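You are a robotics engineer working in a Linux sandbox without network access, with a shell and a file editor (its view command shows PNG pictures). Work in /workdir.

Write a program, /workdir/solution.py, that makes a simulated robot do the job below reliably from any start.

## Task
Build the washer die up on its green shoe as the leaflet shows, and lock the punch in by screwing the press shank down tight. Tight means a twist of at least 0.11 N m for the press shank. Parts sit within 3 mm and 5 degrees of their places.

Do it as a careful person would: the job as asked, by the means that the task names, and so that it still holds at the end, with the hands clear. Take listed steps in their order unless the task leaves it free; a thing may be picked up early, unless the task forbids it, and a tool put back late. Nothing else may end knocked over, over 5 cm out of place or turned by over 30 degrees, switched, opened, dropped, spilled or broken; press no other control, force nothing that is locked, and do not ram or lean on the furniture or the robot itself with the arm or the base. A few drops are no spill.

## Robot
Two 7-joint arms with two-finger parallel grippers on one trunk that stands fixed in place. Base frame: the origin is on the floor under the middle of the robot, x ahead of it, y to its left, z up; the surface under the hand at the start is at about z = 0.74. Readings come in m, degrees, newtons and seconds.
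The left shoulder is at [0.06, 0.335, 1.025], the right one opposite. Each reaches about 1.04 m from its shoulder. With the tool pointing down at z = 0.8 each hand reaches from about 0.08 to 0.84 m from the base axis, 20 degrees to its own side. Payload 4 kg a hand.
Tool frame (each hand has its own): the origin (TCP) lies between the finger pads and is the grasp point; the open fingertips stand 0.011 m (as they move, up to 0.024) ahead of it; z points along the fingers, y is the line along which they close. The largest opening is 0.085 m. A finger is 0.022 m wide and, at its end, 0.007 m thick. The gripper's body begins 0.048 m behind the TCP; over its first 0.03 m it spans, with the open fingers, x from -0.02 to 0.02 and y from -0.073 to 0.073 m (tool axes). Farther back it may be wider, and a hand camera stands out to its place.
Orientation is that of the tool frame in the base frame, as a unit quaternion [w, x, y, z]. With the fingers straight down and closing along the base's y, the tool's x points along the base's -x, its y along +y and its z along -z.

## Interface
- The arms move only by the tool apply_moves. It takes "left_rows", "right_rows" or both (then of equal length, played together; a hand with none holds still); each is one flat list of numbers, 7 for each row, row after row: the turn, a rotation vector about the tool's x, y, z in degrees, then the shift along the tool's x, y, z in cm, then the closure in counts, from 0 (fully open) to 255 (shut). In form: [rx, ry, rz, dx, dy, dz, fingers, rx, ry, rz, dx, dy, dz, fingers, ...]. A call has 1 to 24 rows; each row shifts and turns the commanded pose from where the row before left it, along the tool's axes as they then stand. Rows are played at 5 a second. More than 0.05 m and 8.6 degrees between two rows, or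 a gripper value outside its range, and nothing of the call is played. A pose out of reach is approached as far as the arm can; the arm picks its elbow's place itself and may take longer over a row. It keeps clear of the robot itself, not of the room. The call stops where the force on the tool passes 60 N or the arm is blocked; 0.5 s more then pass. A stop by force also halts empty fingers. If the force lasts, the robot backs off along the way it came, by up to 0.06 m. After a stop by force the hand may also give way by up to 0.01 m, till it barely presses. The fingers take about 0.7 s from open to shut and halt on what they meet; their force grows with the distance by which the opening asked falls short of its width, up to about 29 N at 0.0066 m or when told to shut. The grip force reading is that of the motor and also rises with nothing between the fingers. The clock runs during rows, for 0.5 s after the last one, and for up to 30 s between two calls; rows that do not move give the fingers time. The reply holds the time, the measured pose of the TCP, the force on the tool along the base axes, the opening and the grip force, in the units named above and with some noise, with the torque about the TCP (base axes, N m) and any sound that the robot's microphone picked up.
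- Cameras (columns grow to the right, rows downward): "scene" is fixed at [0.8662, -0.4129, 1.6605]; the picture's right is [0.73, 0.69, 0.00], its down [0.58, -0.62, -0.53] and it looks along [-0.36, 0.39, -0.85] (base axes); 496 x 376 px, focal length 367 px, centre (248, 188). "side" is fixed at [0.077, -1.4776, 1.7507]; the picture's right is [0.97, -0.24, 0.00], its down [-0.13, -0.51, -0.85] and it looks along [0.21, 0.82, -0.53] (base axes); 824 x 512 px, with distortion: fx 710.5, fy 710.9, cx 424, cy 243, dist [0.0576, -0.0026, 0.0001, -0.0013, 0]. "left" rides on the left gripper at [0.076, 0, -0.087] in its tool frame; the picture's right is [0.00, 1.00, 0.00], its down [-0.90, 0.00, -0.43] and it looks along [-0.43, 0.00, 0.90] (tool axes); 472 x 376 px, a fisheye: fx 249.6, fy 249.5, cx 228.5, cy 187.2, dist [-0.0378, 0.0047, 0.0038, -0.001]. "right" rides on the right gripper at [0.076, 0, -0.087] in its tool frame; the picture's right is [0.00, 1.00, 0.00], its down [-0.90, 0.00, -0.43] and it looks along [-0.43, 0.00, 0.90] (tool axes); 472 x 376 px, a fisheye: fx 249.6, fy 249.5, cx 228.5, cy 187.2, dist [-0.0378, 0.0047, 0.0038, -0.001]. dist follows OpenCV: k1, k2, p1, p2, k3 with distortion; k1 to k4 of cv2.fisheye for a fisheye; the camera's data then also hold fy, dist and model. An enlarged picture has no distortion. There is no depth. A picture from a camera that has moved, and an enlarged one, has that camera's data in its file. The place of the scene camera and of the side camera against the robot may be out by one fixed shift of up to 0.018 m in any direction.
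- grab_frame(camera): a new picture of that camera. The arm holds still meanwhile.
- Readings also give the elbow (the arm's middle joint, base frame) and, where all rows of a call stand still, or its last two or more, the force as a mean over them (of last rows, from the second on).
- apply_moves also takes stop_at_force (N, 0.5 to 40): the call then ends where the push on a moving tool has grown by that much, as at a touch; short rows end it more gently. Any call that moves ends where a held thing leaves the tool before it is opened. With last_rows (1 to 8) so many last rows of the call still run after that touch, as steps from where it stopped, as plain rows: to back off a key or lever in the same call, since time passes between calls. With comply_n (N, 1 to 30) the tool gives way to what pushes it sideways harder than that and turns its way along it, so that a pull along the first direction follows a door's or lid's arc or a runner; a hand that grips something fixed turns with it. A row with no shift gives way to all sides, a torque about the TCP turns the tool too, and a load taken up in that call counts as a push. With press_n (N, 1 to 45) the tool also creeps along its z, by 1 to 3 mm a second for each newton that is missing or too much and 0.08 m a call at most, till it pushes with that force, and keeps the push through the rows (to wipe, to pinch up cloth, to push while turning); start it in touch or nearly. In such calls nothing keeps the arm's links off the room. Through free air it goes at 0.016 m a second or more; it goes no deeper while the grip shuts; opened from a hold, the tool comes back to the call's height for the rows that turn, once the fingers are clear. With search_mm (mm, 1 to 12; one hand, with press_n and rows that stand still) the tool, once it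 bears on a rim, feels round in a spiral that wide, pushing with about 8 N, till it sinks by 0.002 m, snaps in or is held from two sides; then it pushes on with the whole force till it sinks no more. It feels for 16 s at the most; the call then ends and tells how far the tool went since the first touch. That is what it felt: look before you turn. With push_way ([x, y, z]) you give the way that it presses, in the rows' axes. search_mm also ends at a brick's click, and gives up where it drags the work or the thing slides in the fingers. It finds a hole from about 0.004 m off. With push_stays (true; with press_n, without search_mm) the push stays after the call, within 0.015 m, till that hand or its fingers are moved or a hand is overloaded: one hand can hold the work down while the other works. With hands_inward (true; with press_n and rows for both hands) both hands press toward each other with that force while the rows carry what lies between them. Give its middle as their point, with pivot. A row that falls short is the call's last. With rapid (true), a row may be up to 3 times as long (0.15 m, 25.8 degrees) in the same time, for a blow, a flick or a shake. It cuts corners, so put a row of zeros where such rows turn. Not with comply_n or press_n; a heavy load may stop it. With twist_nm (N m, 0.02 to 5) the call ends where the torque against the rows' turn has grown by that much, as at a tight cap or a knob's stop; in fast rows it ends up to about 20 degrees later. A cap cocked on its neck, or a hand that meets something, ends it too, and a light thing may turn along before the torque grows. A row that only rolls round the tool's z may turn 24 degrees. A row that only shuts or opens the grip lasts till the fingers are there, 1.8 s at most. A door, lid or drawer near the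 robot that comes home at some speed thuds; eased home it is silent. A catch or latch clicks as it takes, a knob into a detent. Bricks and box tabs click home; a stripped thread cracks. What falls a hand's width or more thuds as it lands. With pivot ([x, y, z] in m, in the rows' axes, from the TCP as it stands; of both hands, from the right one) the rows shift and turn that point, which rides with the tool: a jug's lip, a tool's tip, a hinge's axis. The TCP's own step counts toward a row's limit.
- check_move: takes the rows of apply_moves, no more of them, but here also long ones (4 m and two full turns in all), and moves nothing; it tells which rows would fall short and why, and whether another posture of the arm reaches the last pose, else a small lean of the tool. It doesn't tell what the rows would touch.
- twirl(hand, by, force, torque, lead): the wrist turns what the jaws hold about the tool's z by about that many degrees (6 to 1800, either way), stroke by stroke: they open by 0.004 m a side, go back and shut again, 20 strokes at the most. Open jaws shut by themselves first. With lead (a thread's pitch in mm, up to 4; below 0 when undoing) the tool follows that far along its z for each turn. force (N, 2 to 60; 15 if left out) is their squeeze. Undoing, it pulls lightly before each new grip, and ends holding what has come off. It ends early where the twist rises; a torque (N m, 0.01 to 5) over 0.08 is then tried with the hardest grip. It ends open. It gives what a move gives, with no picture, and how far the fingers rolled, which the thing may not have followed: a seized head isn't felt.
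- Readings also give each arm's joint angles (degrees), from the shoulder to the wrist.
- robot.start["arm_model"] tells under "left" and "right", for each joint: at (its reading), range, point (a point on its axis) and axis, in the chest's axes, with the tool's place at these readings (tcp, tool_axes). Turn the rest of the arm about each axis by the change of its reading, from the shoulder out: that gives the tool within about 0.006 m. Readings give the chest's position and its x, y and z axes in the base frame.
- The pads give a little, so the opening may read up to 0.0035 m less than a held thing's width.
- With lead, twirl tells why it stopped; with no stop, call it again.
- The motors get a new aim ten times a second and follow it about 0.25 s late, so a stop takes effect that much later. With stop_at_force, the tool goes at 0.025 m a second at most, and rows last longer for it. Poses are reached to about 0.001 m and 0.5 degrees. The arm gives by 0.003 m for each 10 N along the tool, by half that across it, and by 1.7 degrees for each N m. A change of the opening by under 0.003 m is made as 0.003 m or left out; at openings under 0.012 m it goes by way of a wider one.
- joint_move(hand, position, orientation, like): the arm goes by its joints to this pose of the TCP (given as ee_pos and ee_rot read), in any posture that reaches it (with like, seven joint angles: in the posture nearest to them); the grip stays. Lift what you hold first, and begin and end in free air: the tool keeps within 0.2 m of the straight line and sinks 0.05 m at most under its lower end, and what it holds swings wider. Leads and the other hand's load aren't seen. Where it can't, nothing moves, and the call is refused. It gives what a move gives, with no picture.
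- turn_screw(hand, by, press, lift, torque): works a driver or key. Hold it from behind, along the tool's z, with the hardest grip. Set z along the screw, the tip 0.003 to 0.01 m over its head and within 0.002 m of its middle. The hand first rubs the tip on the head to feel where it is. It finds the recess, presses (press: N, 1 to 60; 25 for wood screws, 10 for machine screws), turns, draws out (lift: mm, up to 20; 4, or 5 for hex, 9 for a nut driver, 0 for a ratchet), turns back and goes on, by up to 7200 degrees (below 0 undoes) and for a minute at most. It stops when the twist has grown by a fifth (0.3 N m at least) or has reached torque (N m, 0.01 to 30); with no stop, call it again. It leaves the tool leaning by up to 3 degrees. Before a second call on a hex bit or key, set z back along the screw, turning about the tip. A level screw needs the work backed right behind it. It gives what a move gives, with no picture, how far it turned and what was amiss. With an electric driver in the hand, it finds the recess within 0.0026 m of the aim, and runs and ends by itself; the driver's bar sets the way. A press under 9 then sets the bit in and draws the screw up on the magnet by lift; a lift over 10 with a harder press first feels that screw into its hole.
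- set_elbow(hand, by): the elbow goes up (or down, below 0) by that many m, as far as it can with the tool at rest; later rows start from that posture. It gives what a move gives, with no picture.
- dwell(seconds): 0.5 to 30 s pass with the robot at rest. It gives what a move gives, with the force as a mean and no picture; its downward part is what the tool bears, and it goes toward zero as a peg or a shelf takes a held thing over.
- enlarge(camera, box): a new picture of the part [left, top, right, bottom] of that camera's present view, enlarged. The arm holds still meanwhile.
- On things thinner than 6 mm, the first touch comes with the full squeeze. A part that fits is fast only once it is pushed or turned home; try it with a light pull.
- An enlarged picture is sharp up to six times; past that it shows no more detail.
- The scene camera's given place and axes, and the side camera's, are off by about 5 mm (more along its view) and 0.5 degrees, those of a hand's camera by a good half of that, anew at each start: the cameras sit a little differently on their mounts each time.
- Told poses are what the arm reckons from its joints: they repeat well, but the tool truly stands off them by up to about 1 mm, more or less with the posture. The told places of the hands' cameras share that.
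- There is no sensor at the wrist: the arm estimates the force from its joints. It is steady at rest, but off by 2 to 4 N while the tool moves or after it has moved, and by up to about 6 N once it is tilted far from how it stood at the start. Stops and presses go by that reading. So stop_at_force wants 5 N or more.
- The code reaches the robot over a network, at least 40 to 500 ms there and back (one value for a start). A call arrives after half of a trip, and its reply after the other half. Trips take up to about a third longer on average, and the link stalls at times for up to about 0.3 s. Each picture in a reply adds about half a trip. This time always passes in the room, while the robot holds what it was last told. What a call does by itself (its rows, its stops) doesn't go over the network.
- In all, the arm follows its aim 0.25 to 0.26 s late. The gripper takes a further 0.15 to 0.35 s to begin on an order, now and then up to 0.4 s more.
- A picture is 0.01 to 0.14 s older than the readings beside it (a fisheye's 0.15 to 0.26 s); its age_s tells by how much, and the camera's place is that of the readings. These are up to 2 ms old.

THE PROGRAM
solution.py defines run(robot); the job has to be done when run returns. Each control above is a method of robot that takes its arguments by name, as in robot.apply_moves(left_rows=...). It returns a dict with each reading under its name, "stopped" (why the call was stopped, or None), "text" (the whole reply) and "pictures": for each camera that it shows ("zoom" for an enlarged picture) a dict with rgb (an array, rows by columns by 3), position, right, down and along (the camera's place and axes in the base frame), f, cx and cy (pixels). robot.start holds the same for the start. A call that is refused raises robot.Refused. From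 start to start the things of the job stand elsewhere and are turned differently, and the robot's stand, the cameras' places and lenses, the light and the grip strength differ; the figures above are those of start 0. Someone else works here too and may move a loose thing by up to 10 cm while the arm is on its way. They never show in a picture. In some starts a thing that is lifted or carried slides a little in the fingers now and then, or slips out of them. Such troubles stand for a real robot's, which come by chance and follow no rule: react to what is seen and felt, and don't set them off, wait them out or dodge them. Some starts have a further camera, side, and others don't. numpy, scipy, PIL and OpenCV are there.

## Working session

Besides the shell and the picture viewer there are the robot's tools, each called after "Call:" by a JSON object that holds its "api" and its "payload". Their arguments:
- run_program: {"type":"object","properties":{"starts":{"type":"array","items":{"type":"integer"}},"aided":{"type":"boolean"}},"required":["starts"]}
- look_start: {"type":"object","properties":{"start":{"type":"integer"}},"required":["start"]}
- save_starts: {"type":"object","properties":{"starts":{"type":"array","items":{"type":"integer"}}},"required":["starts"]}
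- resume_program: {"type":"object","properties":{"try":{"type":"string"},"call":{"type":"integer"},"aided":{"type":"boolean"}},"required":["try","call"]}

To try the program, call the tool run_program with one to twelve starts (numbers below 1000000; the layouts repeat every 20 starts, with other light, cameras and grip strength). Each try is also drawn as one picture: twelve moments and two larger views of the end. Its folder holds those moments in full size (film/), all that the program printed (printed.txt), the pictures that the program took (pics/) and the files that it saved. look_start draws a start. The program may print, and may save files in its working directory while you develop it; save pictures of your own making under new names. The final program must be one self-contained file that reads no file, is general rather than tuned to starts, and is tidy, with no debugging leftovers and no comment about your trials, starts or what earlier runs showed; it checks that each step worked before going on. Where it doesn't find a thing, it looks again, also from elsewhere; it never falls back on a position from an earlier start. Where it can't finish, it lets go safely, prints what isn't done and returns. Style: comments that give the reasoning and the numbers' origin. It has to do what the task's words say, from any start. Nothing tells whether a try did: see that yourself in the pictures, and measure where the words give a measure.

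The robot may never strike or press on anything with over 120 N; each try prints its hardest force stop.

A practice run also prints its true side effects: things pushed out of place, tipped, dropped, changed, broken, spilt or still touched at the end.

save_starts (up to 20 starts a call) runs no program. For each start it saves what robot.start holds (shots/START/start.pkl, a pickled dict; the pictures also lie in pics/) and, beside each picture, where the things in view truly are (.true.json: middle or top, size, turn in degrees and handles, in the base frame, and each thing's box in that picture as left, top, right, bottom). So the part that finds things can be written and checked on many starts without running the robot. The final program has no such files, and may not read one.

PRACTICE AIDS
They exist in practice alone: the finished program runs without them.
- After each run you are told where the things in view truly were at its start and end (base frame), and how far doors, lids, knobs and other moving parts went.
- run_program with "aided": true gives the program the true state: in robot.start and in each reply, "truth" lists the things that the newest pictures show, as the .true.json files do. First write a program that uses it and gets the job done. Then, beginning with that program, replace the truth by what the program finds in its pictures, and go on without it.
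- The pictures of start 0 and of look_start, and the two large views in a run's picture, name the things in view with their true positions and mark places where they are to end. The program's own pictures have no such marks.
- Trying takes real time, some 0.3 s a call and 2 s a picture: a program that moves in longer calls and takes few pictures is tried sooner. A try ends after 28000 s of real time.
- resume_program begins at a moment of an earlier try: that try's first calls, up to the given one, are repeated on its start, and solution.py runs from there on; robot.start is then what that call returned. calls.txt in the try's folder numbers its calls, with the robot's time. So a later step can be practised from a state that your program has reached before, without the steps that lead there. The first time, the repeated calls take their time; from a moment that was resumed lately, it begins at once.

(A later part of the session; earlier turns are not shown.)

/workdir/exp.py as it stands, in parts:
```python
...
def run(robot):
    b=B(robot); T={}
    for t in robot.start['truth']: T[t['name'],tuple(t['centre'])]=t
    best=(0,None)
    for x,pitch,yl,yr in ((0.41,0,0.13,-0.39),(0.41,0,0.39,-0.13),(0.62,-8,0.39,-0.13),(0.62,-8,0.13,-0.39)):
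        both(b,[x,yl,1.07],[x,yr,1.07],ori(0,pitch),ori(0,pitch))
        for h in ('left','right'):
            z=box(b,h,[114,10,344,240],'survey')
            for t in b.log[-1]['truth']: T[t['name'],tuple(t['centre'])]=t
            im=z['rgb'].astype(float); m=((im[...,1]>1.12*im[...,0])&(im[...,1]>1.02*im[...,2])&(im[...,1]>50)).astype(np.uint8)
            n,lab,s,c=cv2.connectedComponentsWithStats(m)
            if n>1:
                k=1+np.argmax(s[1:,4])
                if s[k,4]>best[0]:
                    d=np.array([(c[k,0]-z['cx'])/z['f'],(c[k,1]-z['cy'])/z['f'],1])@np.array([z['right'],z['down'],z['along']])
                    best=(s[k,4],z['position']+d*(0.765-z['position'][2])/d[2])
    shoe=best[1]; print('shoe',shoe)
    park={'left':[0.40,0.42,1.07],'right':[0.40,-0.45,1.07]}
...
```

View /workdir/v/a.png

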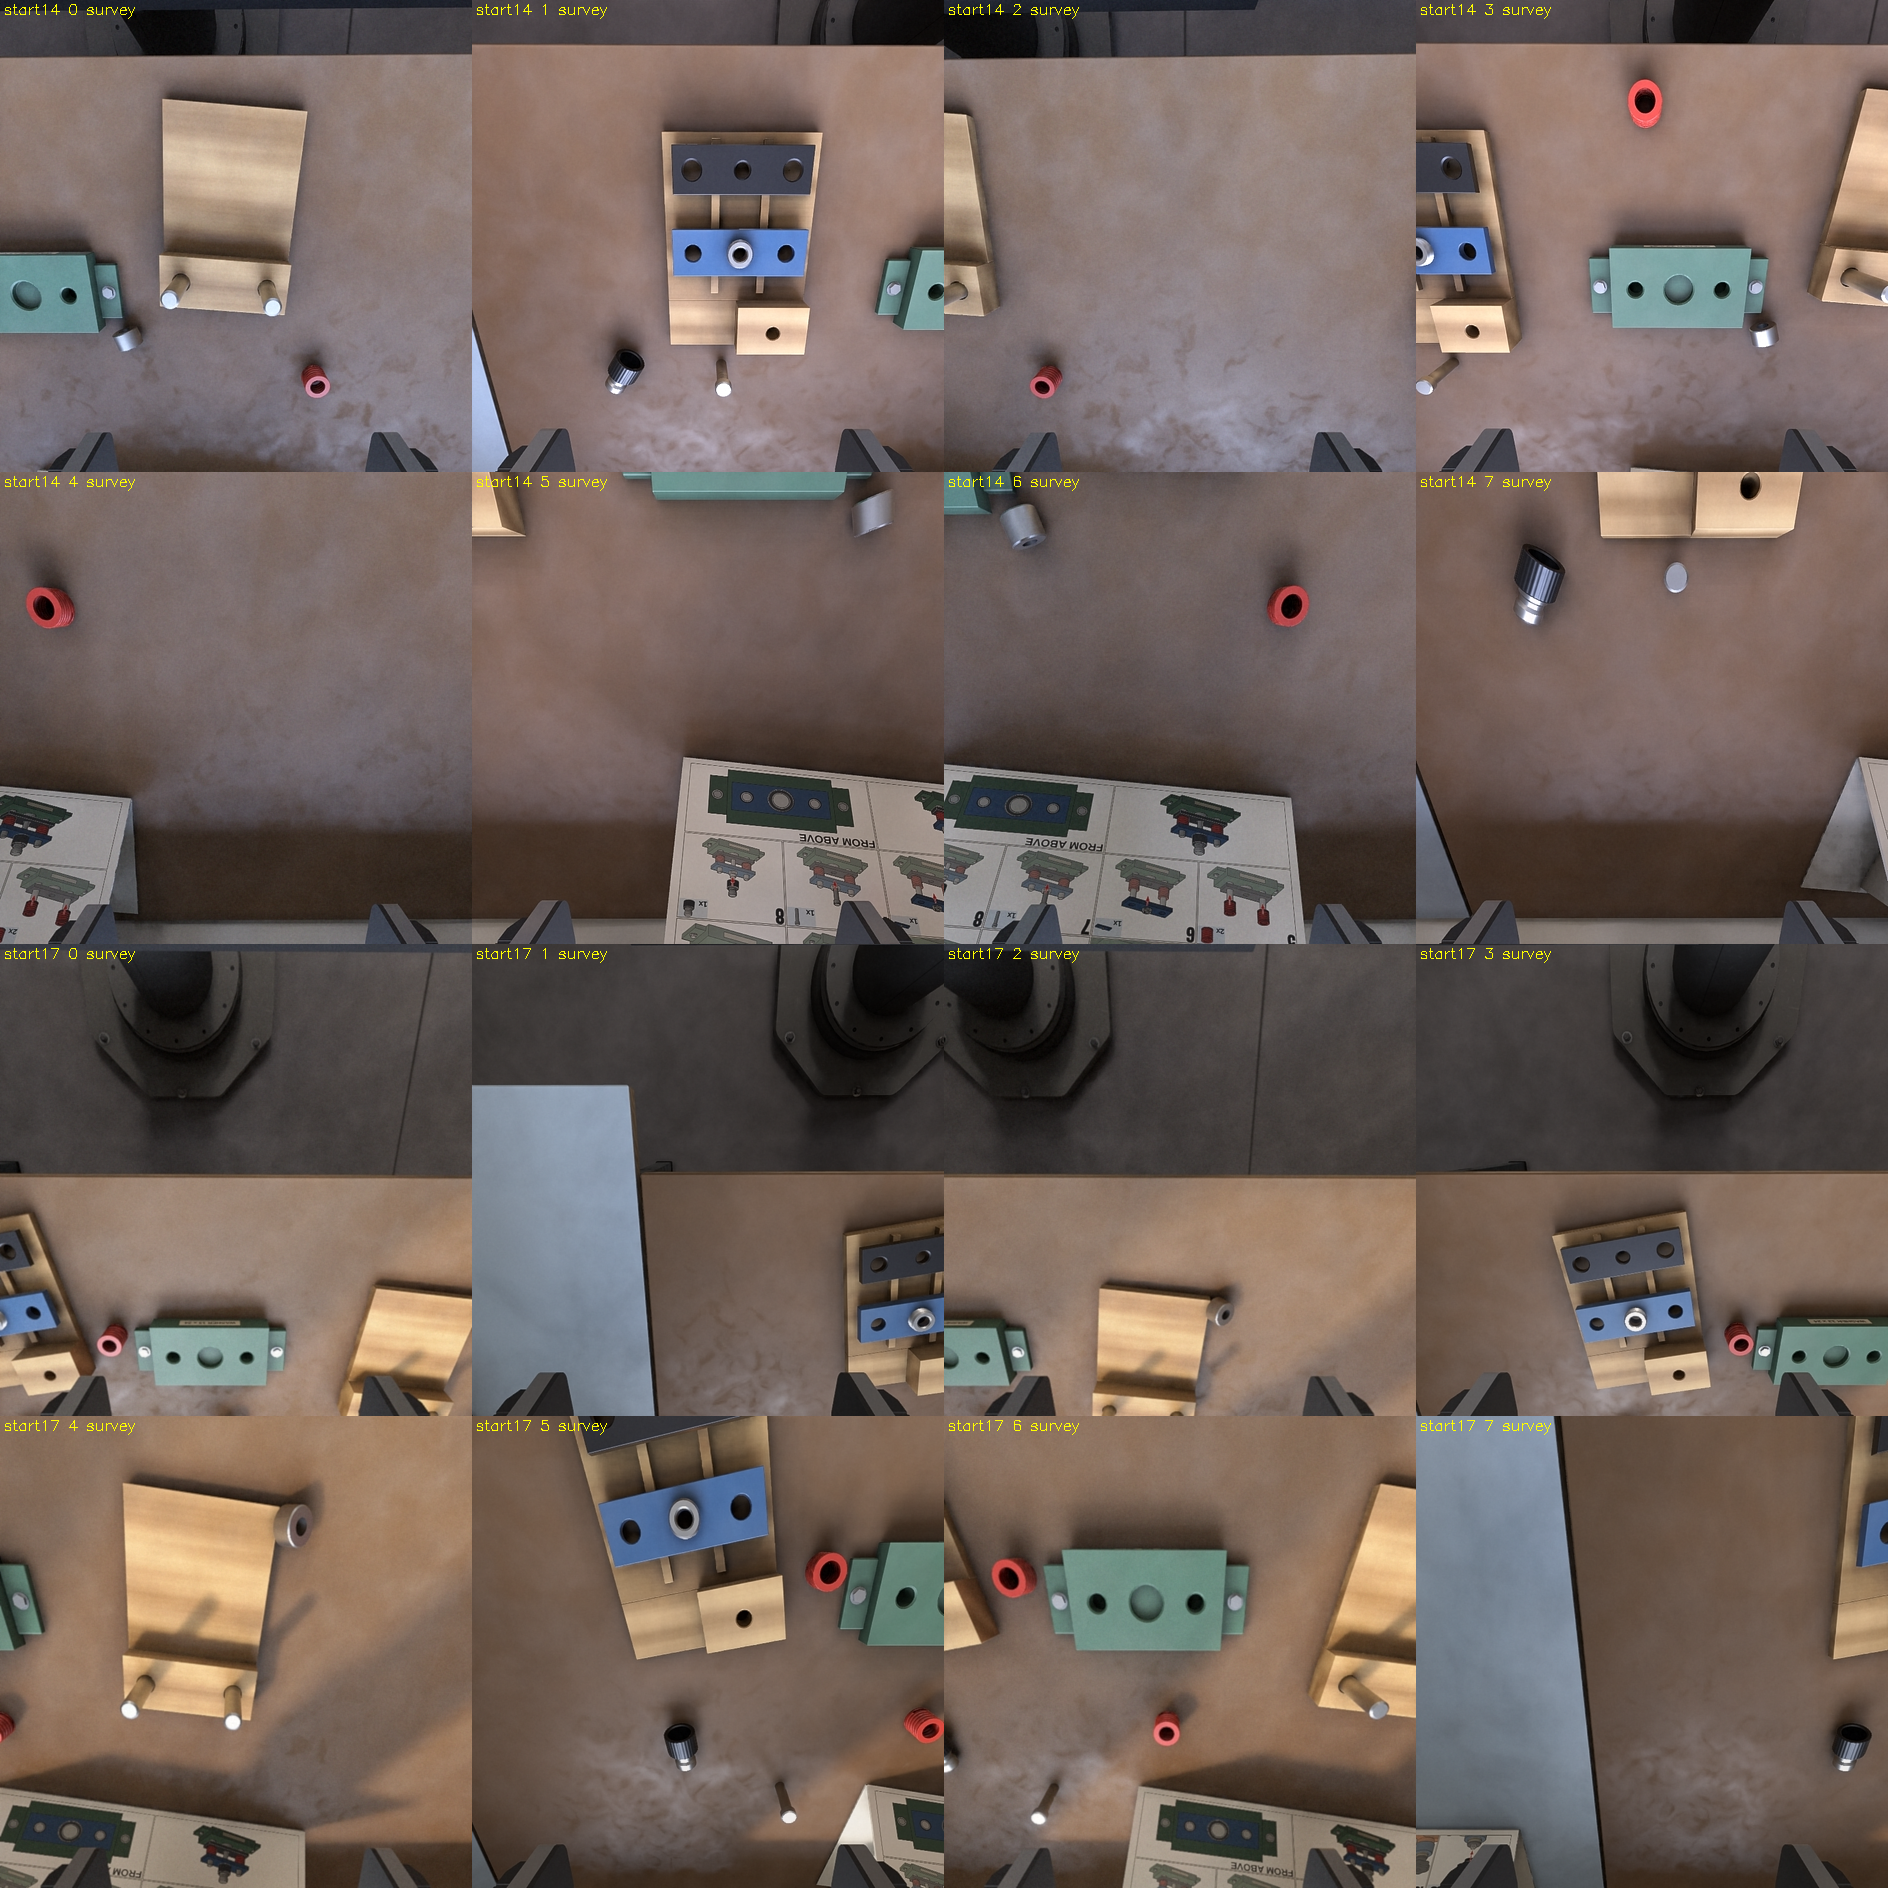

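View /workdir/v/b.png

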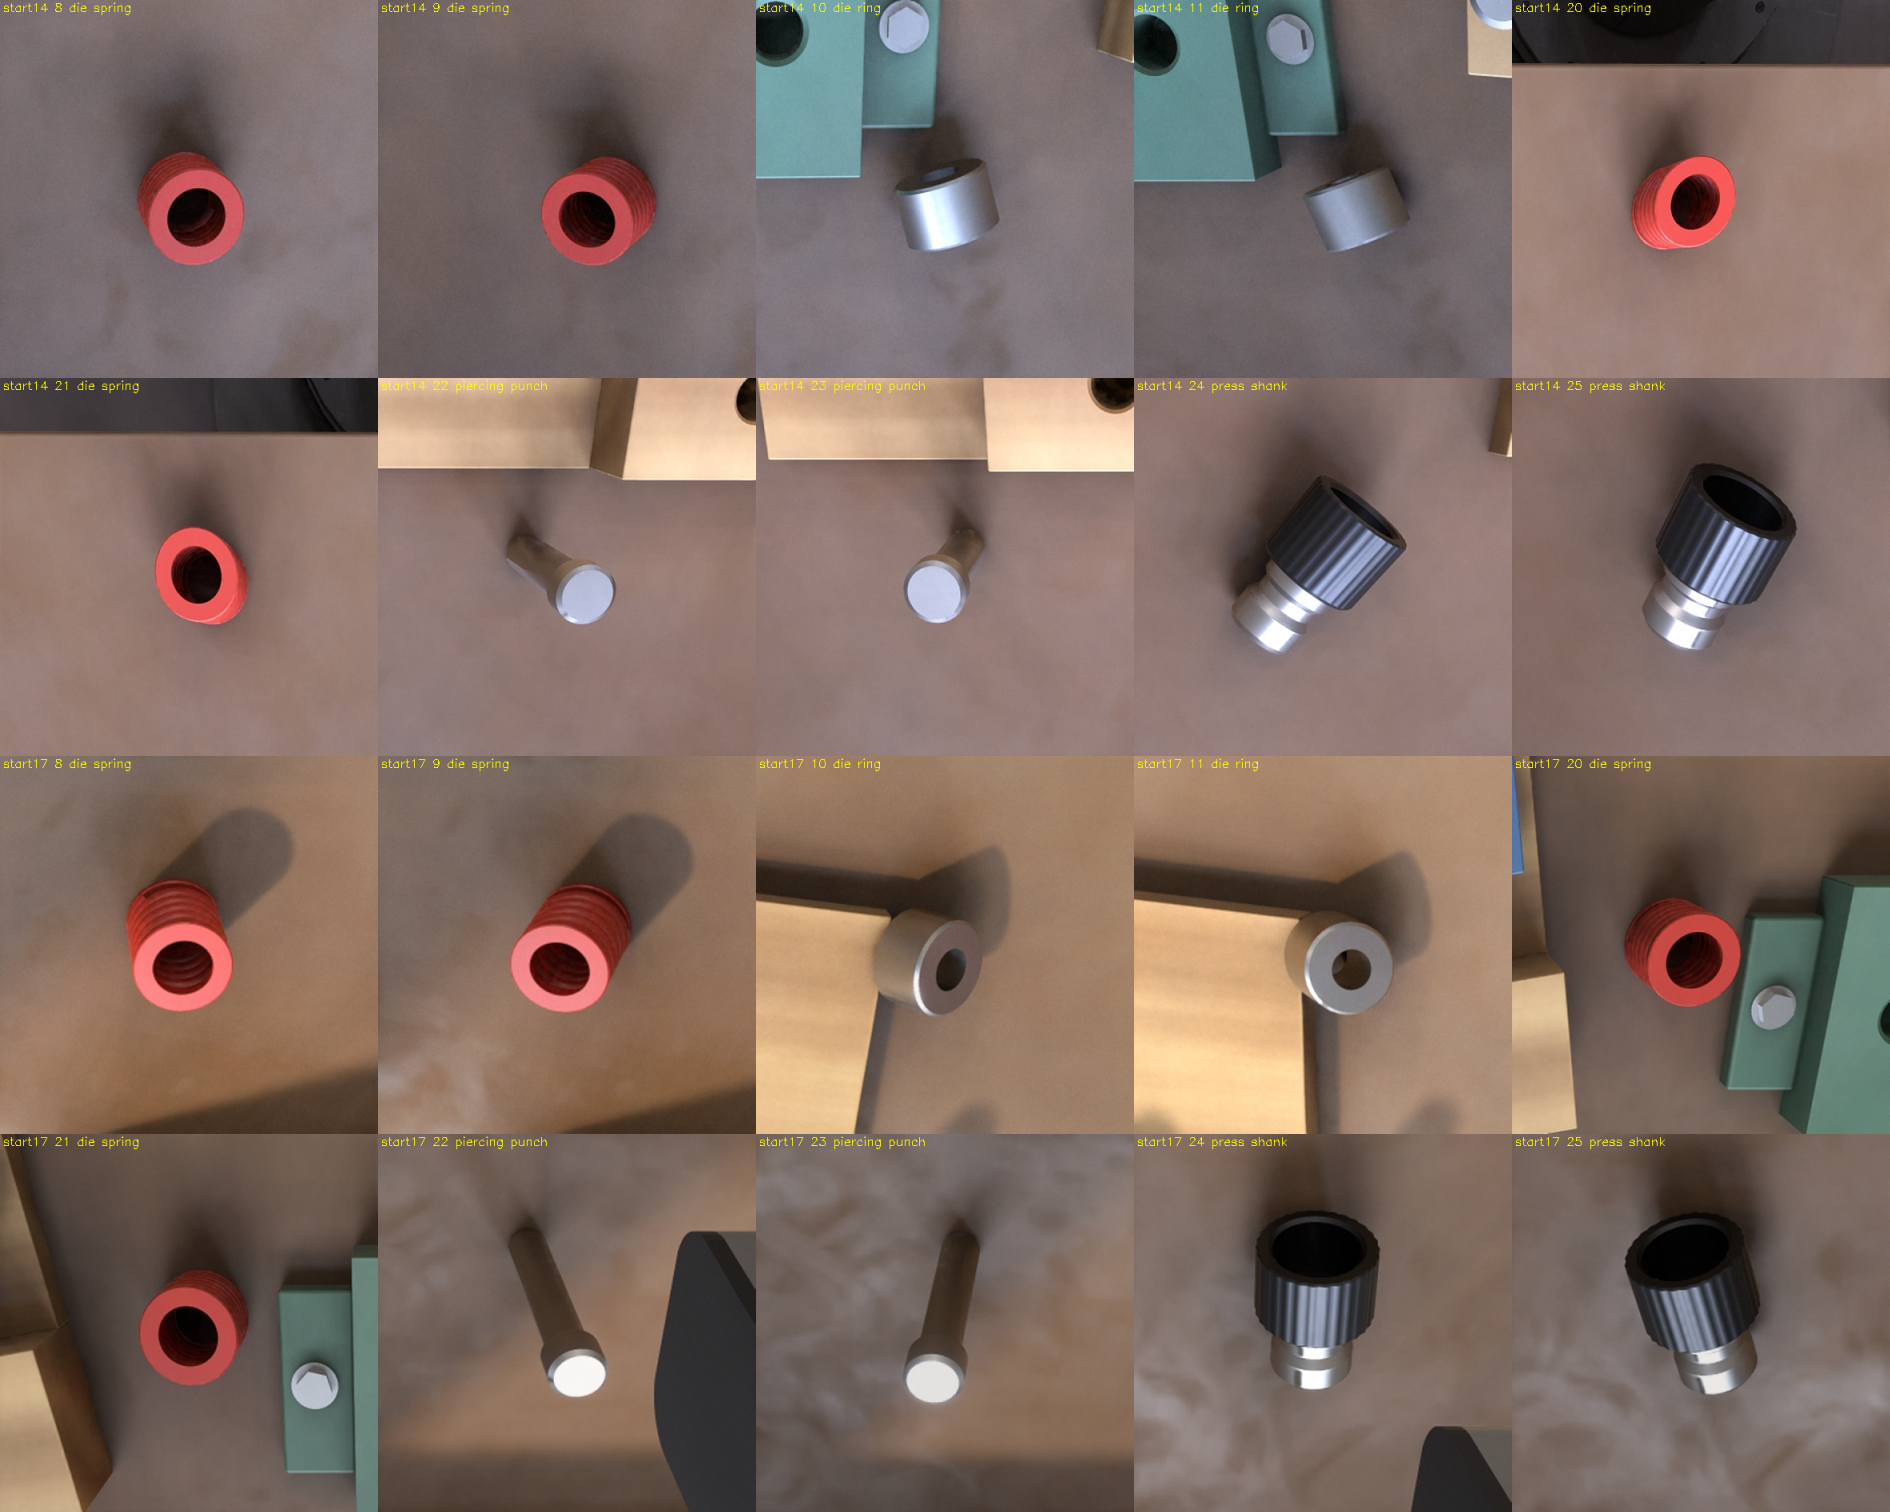

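```bash
cd /workdir; sed -i 's/&(im\[...,1\]>50))/\&(im[...,1]>0.85*np.median(im[...,1]))\&(im[...,1]>70))/; s/&(im\[...,1\]>1.02\*im\[...,2\])/\&(im[...,1]>0.97*im[...,2])\&(im[...,1]>1.2*im[...,0])/' exp.py; grep -n "m=((" exp.py; cat explib.py exp.py > solution.py; python3 - <<'E'
import pickle,numpy as np,cv2
for d in ('runs/004_start14','runs/004_start17'):
  for l in pickle.load(open(d+'/log.pkl','rb'))[:8]:
    im=l['pic']['rgb'].astype(float)
    m=((im[...,1]>1.2*im[...,0])&(im[...,1]>.97*im[...,2])&(im[...,1]>0.85*np.median(im[...,1]))&(im[...,1]>70)).astype(np.uint8)
    n,lab,s,c=cv2.connectedComponentsWithStats(m); print(s[1:,4].max() if n>1 else 0,end=' ')
  print()
E
```

```text
20:            im=z['rgb'].astype(float); m=((im[...,1]>1.12*im[...,0])&(im[...,1]>0.97*im[...,2])&(im[...,1]>1.2*im[...,0])&(im[...,1]>0.85*np.median(im[...,1]))&(im[...,1]>70)).astype(np.uint8)
4109 2257 0 11114 0 5356 1296 0 
2005 0 2350 5447 937 6373 16288 0 
```

Call:
{"api": "run_program", "payload": {"starts": [20,21,22,23,24,25,26,27,28,29], "aided": true}}

```text
start 20: the program ran to its end; ended at 120 s after 93 calls; force stops 0; side effects: none; picture: runs/005_start20/film.png
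truly, at the start (base frame, m): guide pillar middle [0.662, 0.232, 0.801], turned -123.0 degrees; die spring middle [0.603, -0.044, 0.756], turned 11.0 degrees; guide pillar middle [0.614, 0.158, 0.801], turned -123.0 degrees; die spring middle [0.657, 0.063, 0.756], turned -88.0 degrees; die ring middle [0.392, 0.186, 0.75], turned 41.0 degrees; stripper plate middle [0.423, -0.229, 0.768], turned -100.0 degrees; punch plate middle [0.494, -0.241, 0.774], turned -100.0 degrees; piercing punch middle [0.685, -0.264, 0.774], turned -111.0 degrees; press shank middle [0.595, -0.416, 0.758], turned -109.0 degrees; plate holder middle [0.494, -0.241, 0.762], turned -100.0 degrees; pillar holder middle [0.583, 0.231, 0.76], turned -123.0 degrees
truly, at the end (base frame, m): guide pillar middle [0.662, 0.232, 0.801], turned -123.0 degrees; die spring middle [0.603, -0.044, 0.756], turned 11.0 degrees; guide pillar middle [0.614, 0.158, 0.801], turned -123.0 degrees; die spring middle [0.657, 0.063, 0.756], turned -88.0 degrees; die ring middle [0.392, 0.186, 0.75], turned 41.0 degrees; stripper plate middle [0.423, -0.229, 0.768], turned -100.0 degrees; punch plate middle [0.494, -0.241, 0.774], turned -100.0 degrees; piercing punch middle [0.685, -0.264, 0.774], turned -111.0 degrees; press shank middle [0.595, -0.416, 0.758], turned -109.0 degrees; plate holder middle [0.494, -0.241, 0.762], turned -100.0 degrees; pillar holder middle [0.583, 0.231, 0.76], turned -123.0 degrees
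shoe [ 0.52041907 -0.0452752   0.765     ]

start 21: the program ran to its end; ended at 108 s after 93 calls; force stops 0; side effects: none; picture: runs/005_start21/film.png
truly, at the start (base frame, m): guide pillar middle [0.705, 0.317, 0.801], turned -92.0 degrees; die spring middle [0.396, 0.194, 0.756], turned -88.0 degrees; guide pillar middle [0.701, 0.229, 0.801], turned -92.0 degrees; die spring middle [0.445, 0.174, 0.756], turned -115.0 degrees; die ring middle [0.599, 0.394, 0.75], turned 100.0 degrees; stripper plate middle [0.507, -0.181, 0.768], turned -88.0 degrees; punch plate middle [0.579, -0.179, 0.774], turned -88.0 degrees; piercing punch middle [0.66, 0.011, 0.774], turned 117.0 degrees; press shank middle [0.727, -0.24, 0.758], turned -91.0 degrees; plate holder middle [0.579, -0.179, 0.762], turned -88.0 degrees; pillar holder middle [0.637, 0.276, 0.76], turned -92.0 degrees; washer die leaflet middle [0.938, 0.275, 0.873], turned -89.0 degrees
truly, at the end (base frame, m): guide pillar middle [0.705, 0.317, 0.801], turned -92.0 degrees; die spring middle [0.396, 0.194, 0.756], turned -88.0 degrees; guide pillar middle [0.701, 0.229, 0.801], turned -92.0 degrees; die spring middle [0.445, 0.174, 0.756], turned -115.0 degrees; die ring middle [0.599, 0.394, 0.75], turned 100.0 degrees; stripper plate middle [0.507, -0.181, 0.768], turned -88.0 degrees; punch plate middle [0.579, -0.179, 0.774], turned -88.0 degrees; piercing punch middle [0.66, 0.011, 0.774], turned 117.0 degrees; press shank middle [0.727, -0.24, 0.758], turned -91.0 degrees; pillar holder middle [0.637, 0.276, 0.76], turned -92.0 degrees
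shoe [0.57341991 0.04553214 0.765     ]

start 22: the program ran to its end; ended at 133 s after 93 calls; force stops 0; side effects: none; picture: runs/005_start22/film.png
truly, at the start (base frame, m): guide pillar middle [0.664, 0.187, 0.801], turned -111.0 degrees; die spring middle [0.434, 0.199, 0.756], turned 133.0 degrees; guide pillar middle [0.633, 0.105, 0.801], turned -111.0 degrees; die spring middle [0.546, 0.167, 0.77], turned 107.0 degrees; die ring middle [0.608, 0.042, 0.75], turned 152.0 degrees; stripper plate middle [0.432, -0.34, 0.768], turned -81.0 degrees; punch plate middle [0.503, -0.329, 0.774], turned -81.0 degrees; piercing punch middle [0.652, -0.246, 0.774], turned -127.0 degrees; press shank middle [0.738, -0.335, 0.758], turned 22.0 degrees; pillar holder middle [0.586, 0.169, 0.76], turned -111.0 degrees; plate holder middle [0.503, -0.329, 0.762], turned -81.0 degrees
truly, at the end (base frame, m): guide pillar middle [0.664, 0.187, 0.801], turned -111.0 degrees; die spring middle [0.434, 0.199, 0.756], turned 133.0 degrees; guide pillar middle [0.633, 0.105, 0.801], turned -111.0 degrees; die spring middle [0.546, 0.167, 0.77], turned 107.0 degrees; die ring middle [0.608, 0.042, 0.75], turned 152.0 degrees; stripper plate middle [0.432, -0.34, 0.768], turned -81.0 degrees; punch plate middle [0.503, -0.329, 0.774], turned -81.0 degrees; piercing punch middle [0.652, -0.246, 0.774], turned -127.0 degrees; press shank middle [0.738, -0.335, 0.758], turned 22.0 degrees; plate holder middle [0.503, -0.329, 0.762], turned -81.0 degrees
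shoe [ 0.56912398 -0.10128452  0.765     ]

start 23: the program ran to its end; ended at 142 s after 93 calls; force stops 0; side effects: none; picture: runs/005_start23/film.png
truly, at the start (base frame, m): guide pillar middle [0.449, 0.233, 0.801], turned -77.0 degrees; die spring middle [0.324, -0.004, 0.756], turned 116.0 degrees; guide pillar middle [0.468, 0.147, 0.801], turned -77.0 degrees; die spring middle [0.517, 0.126, 0.756], turned -173.0 degrees; die ring middle [0.564, 0.277, 0.75], turned 53.0 degrees; stripper plate middle [0.307, -0.251, 0.768], turned -109.0 degrees; punch plate middle [0.375, -0.275, 0.774], turned -109.0 degrees; piercing punch middle [0.565, -0.149, 0.774], turned 90.0 degrees; press shank middle [0.523, -0.266, 0.758], turned -14.0 degrees; plate holder middle [0.375, -0.275, 0.762], turned -109.0 degrees; pillar holder middle [0.394, 0.175, 0.76], turned -77.0 degrees; washer die leaflet middle [0.716, 0.156, 0.873], turned -88.0 degrees
truly, at the end (base frame, m): guide pillar middle [0.449, 0.233, 0.801], turned -77.0 degrees; die spring middle [0.324, -0.004, 0.756], turned 116.0 degrees; guide pillar middle [0.468, 0.147, 0.801], turned -77.0 degrees; die spring middle [0.517, 0.126, 0.756], turned -173.0 degrees; die ring middle [0.564, 0.277, 0.75], turned 53.0 degrees; stripper plate middle [0.307, -0.251, 0.768], turned -109.0 degrees; punch plate middle [0.375, -0.275, 0.774], turned -109.0 degrees; piercing punch middle [0.565, -0.149, 0.774], turned 90.0 degrees; press shank middle [0.523, -0.266, 0.758], turned -14.0 degrees; plate holder middle [0.375, -0.275, 0.762], turned -109.0 degrees; pillar holder middle [0.394, 0.175, 0.76], turned -77.0 degrees
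shoe [ 0.42058746 -0.0478646   0.765     ]

start 24: the program ran to its end; ended at 115 s after 93 calls; force stops 0; side effects: none; picture: runs/005_start24/film.png
truly, at the start (base frame, m): guide pillar middle [0.494, 0.229, 0.801], turned -82.0 degrees; die spring middle [0.686, 0.215, 0.756], turned 115.0 degrees; guide pillar middle [0.507, 0.142, 0.801], turned -82.0 degrees; die spring middle [0.644, -0.026, 0.756], turned -73.0 degrees; die ring middle [0.343, 0.083, 0.75], turned 159.0 degrees; stripper plate middle [0.45, -0.244, 0.768], turned -85.0 degrees; punch plate middle [0.522, -0.238, 0.774], turned -85.0 degrees; piercing punch middle [0.639, -0.102, 0.774], turned -101.0 degrees; press shank middle [0.659, -0.264, 0.765], turned 13.0 degrees; pillar holder middle [0.435, 0.176, 0.76], turned -82.0 degrees; plate holder middle [0.522, -0.238, 0.762], turned -85.0 degrees; washer die leaflet middle [0.863, 0.173, 0.873], turned -91.0 degrees
truly, at the end (base frame, m): guide pillar middle [0.494, 0.229, 0.801], turned -82.0 degrees; die spring middle [0.686, 0.215, 0.756], turned 115.0 degrees; guide pillar middle [0.507, 0.142, 0.801], turned -82.0 degrees; die spring middle [0.644, -0.026, 0.756], turned -73.0 degrees; die ring middle [0.343, 0.083, 0.75], turned 159.0 degrees; stripper plate middle [0.45, -0.244, 0.768], turned -85.0 degrees; punch plate middle [0.522, -0.238, 0.774], turned -85.0 degrees; piercing punch middle [0.639, -0.102, 0.774], turned -101.0 degrees; press shank middle [0.659, -0.264, 0.765], turned 13.0 degrees; pillar holder middle [0.435, 0.176, 0.76], turned -82.0 degrees; plate holder middle [0.522, -0.238, 0.762], turned -85.0 degrees
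shoe [ 0.51846219 -0.00119085  0.765     ]

start 25: the program ran to its end; ended at 130 s after 93 calls; force stops 0; side effects: none; picture: runs/005_start25/film.png
truly, at the start (base frame, m): guide pillar middle [0.563, 0.227, 0.801], turned -98.0 degrees; die spring middle [0.278, 0.252, 0.756], turned 53.0 degrees; guide pillar middle [0.55, 0.14, 0.801], turned -98.0 degrees; die spring middle [0.541, -0.044, 0.756], turned -15.0 degrees; die ring middle [0.53, 0.305, 0.75], turned -8.0 degrees; stripper plate middle [0.301, -0.244, 0.768], turned -84.0 degrees; punch plate middle [0.373, -0.236, 0.774], turned -84.0 degrees; piercing punch middle [0.599, -0.249, 0.774], turned -115.0 degrees; press shank middle [0.542, -0.381, 0.758], turned -64.0 degrees; plate holder middle [0.373, -0.236, 0.762], turned -84.0 degrees; pillar holder middle [0.491, 0.193, 0.76], turned -98.0 degrees; washer die leaflet middle [0.763, 0.278, 0.873], turned -95.0 degrees
truly, at the end (base frame, m): guide pillar middle [0.563, 0.227, 0.801], turned -98.0 degrees; die spring middle [0.278, 0.252, 0.756], turned 53.0 degrees; guide pillar middle [0.55, 0.14, 0.801], turned -98.0 degrees; die spring middle [0.541, -0.044, 0.756], turned -15.0 degrees; die ring middle [0.53, 0.305, 0.75], turned -8.0 degrees; stripper plate middle [0.301, -0.244, 0.768], turned -84.0 degrees; punch plate middle [0.373, -0.236, 0.774], turned -84.0 degrees; piercing punch middle [0.599, -0.249, 0.774], turned -115.0 degrees; press shank middle [0.542, -0.381, 0.758], turned -64.0 degrees; plate holder middle [0.373, -0.236, 0.762], turned -84.0 degrees; pillar holder middle [0.491, 0.193, 0.76], turned -98.0 degrees
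shoe [ 0.41959585 -0.00435127  0.765     ]

start 26: the program ran to its end; ended at 139 s after 93 calls; force stops 0; side effects: none; picture: runs/005_start26/film.png
truly, at the start (base frame, m): guide pillar middle [0.554, 0.36, 0.801], turned -84.0 degrees; die spring middle [0.675, 0.075, 0.756], turned -79.0 degrees; guide pillar middle [0.563, 0.272, 0.801], turned -84.0 degrees; die spring middle [0.63, -0.044, 0.756], turned -56.0 degrees; die ring middle [0.643, 0.4, 0.75], turned -137.0 degrees; stripper plate middle [0.484, -0.228, 0.768], turned -84.0 degrees; punch plate middle [0.556, -0.22, 0.774], turned -84.0 degrees; piercing punch middle [0.685, -0.086, 0.774], turned -46.0 degrees; press shank middle [0.688, -0.356, 0.758], turned 179.0 degrees; pillar holder middle [0.493, 0.31, 0.76], turned -84.0 degrees; plate holder middle [0.556, -0.22, 0.762], turned -84.0 degrees
truly, at the end (base frame, m): guide pillar middle [0.554, 0.36, 0.801], turned -84.0 degrees; die spring middle [0.675, 0.075, 0.756], turned -79.0 degrees; guide pillar middle [0.563, 0.272, 0.801], turned -84.0 degrees; die spring middle [0.63, -0.044, 0.756], turned -56.0 degrees; die ring middle [0.643, 0.4, 0.75], turned -137.0 degrees; stripper plate middle [0.484, -0.228, 0.768], turned -84.0 degrees; punch plate middle [0.556, -0.22, 0.774], turned -84.0 degrees; piercing punch middle [0.685, -0.086, 0.774], turned -46.0 degrees; press shank middle [0.688, -0.356, 0.758], turned 179.0 degrees; pillar holder middle [0.493, 0.31, 0.76], turned -84.0 degrees; plate holder middle [0.556, -0.22, 0.762], turned -84.0 degrees
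shoe [0.5647254 0.0409684 0.765    ]

start 27: the program ran to its end; ended at 118 s after 93 calls; force stops 0; side effects: none; picture: runs/005_start27/film.png
truly, at the start (base frame, m): guide pillar middle [0.525, 0.265, 0.801], turned -83.0 degrees; die spring middle [0.486, 0.343, 0.756], turned -12.0 degrees; guide pillar middle [0.536, 0.178, 0.801], turned -83.0 degrees; die spring middle [0.27, 0.272, 0.756], turned -124.0 degrees; die ring middle [0.36, -0.002, 0.75], turned -62.0 degrees; stripper plate middle [0.278, -0.225, 0.768], turned -88.0 degrees; punch plate middle [0.35, -0.222, 0.774], turned -88.0 degrees; piercing punch middle [0.698, -0.16, 0.774], turned -13.0 degrees; press shank middle [0.462, -0.354, 0.758], turned -166.0 degrees; pillar holder middle [0.465, 0.213, 0.76], turned -83.0 degrees; washer die leaflet middle [0.749, 0.313, 0.873], turned -104.0 degrees; plate holder middle [0.35, -0.222, 0.762], turned -88.0 degrees
truly, at the end (base frame, m): guide pillar middle [0.525, 0.265, 0.801], turned -83.0 degrees; die spring middle [0.486, 0.343, 0.756], turned -12.0 degrees; guide pillar middle [0.536, 0.178, 0.801], turned -83.0 degrees; die spring middle [0.27, 0.272, 0.756], turned -124.0 degrees; die ring middle [0.36, -0.002, 0.75], turned -62.0 degrees; stripper plate middle [0.278, -0.225, 0.768], turned -88.0 degrees; punch plate middle [0.35, -0.222, 0.774], turned -88.0 degrees; piercing punch middle [0.698, -0.16, 0.774], turned -13.0 degrees; press shank middle [0.462, -0.354, 0.758], turned -166.0 degrees; pillar holder middle [0.465, 0.213, 0.76], turned -83.0 degrees; plate holder middle [0.35, -0.222, 0.762], turned -88.0 degrees; washer die leaflet middle [0.749, 0.313, 0.873], turned -104.0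 degrees
shoe [0.42183755 0.00354688 0.765     ]

start 28: the program ran to its end; ended at 116 s after 93 calls; force stops 0; side effects: none; picture: runs/005_start28/film.png
truly, at the start (base frame, m): guide pillar middle [0.478, 0.383, 0.801], turned -76.0 degrees; die spring middle [0.39, 0.073, 0.756], turned 119.0 degrees; guide pillar middle [0.498, 0.297, 0.801], turned -76.0 degrees; die spring middle [0.359, 0.128, 0.756], turned 13.0 degrees; die ring middle [0.424, 0.189, 0.75], turned 66.0 degrees; stripper plate middle [0.373, -0.278, 0.768], turned -55.0 degrees; punch plate middle [0.432, -0.237, 0.774], turned -55.0 degrees; piercing punch middle [0.498, -0.089, 0.774], turned -39.0 degrees; press shank middle [0.609, -0.251, 0.758], turned 112.0 degrees; plate holder middle [0.432, -0.237, 0.762], turned -55.0 degrees; pillar holder middle [0.424, 0.324, 0.76], turned -76.0 degrees; washer die leaflet middle [0.77, 0.352, 0.873], turned -84.0 degrees
truly, at the end (base frame, m): guide pillar middle [0.478, 0.383, 0.801], turned -76.0 degrees; die spring middle [0.39, 0.073, 0.756], turned 119.0 degrees; guide pillar middle [0.498, 0.297, 0.801], turned -76.0 degrees; die spring middle [0.359, 0.128, 0.756], turned 13.0 degrees; die ring middle [0.424, 0.189, 0.75], turned 66.0 degrees; stripper plate middle [0.373, -0.278, 0.768], turned -55.0 degrees; punch plate middle [0.432, -0.237, 0.774], turned -55.0 degrees; piercing punch middle [0.498, -0.089, 0.774], turned -39.0 degrees; press shank middle [0.609, -0.251, 0.758], turned 112.0 degrees; pillar holder middle [0.424, 0.324, 0.76], turned -76.0 degrees; plate holder middle [0.432, -0.237, 0.762], turned -55.0 degrees; washer die leaflet middle [0.77, 0.352, 0.873], turned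 -84.0 degrees
shoe [0.48078808 0.04731906 0.765     ]

start 29: the program ran to its end; ended at 120 s after 93 calls; force stops 0; side effects: none; picture: runs/005_start29/film.png
truly, at the start (base frame, m): guide pillar middle [0.514, 0.315, 0.801], turned -83.0 degrees; die spring middle [0.619, 0.015, 0.756], turned 155.0 degrees; guide pillar middle [0.525, 0.228, 0.801], turned -83.0 degrees; die spring middle [0.384, -0.044, 0.756], turned -80.0 degrees; die ring middle [0.45, 0.178, 0.75], turned -179.0 degrees; stripper plate middle [0.314, -0.195, 0.768], turned -91.0 degrees; punch plate middle [0.386, -0.195, 0.774], turned -91.0 degrees; piercing punch middle [0.598, -0.154, 0.774], turned 175.0 degrees; press shank middle [0.631, -0.27, 0.758], turned -46.0 degrees; plate holder middle [0.386, -0.195, 0.762], turned -91.0 degrees; pillar holder middle [0.454, 0.263, 0.76], turned -83.0 degrees; washer die leaflet middle [0.773, 0.141, 0.873], turned -94.0 degrees
truly, at the end (base frame, m): guide pillar middle [0.514, 0.315, 0.801], turned -83.0 degrees; die spring middle [0.619, 0.015, 0.756], turned 155.0 degrees; guide pillar middle [0.525, 0.228, 0.801], turned -83.0 degrees; die spring middle [0.384, -0.044, 0.756], turned -80.0 degrees; die ring middle [0.45, 0.178, 0.75], turned -179.0 degrees; stripper plate middle [0.314, -0.195, 0.768], turned -91.0 degrees; punch plate middle [0.386, -0.195, 0.774], turned -91.0 degrees; piercing punch middle [0.598, -0.154, 0.774], turned 175.0 degrees; press shank middle [0.631, -0.27, 0.758], turned -46.0 degrees; pillar holder middle [0.454, 0.263, 0.76], turned -83.0 degrees; plate holder middle [0.386, -0.195, 0.762], turned -91.0 degrees
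shoe [0.48239364 0.0088945  0.765     ]
```

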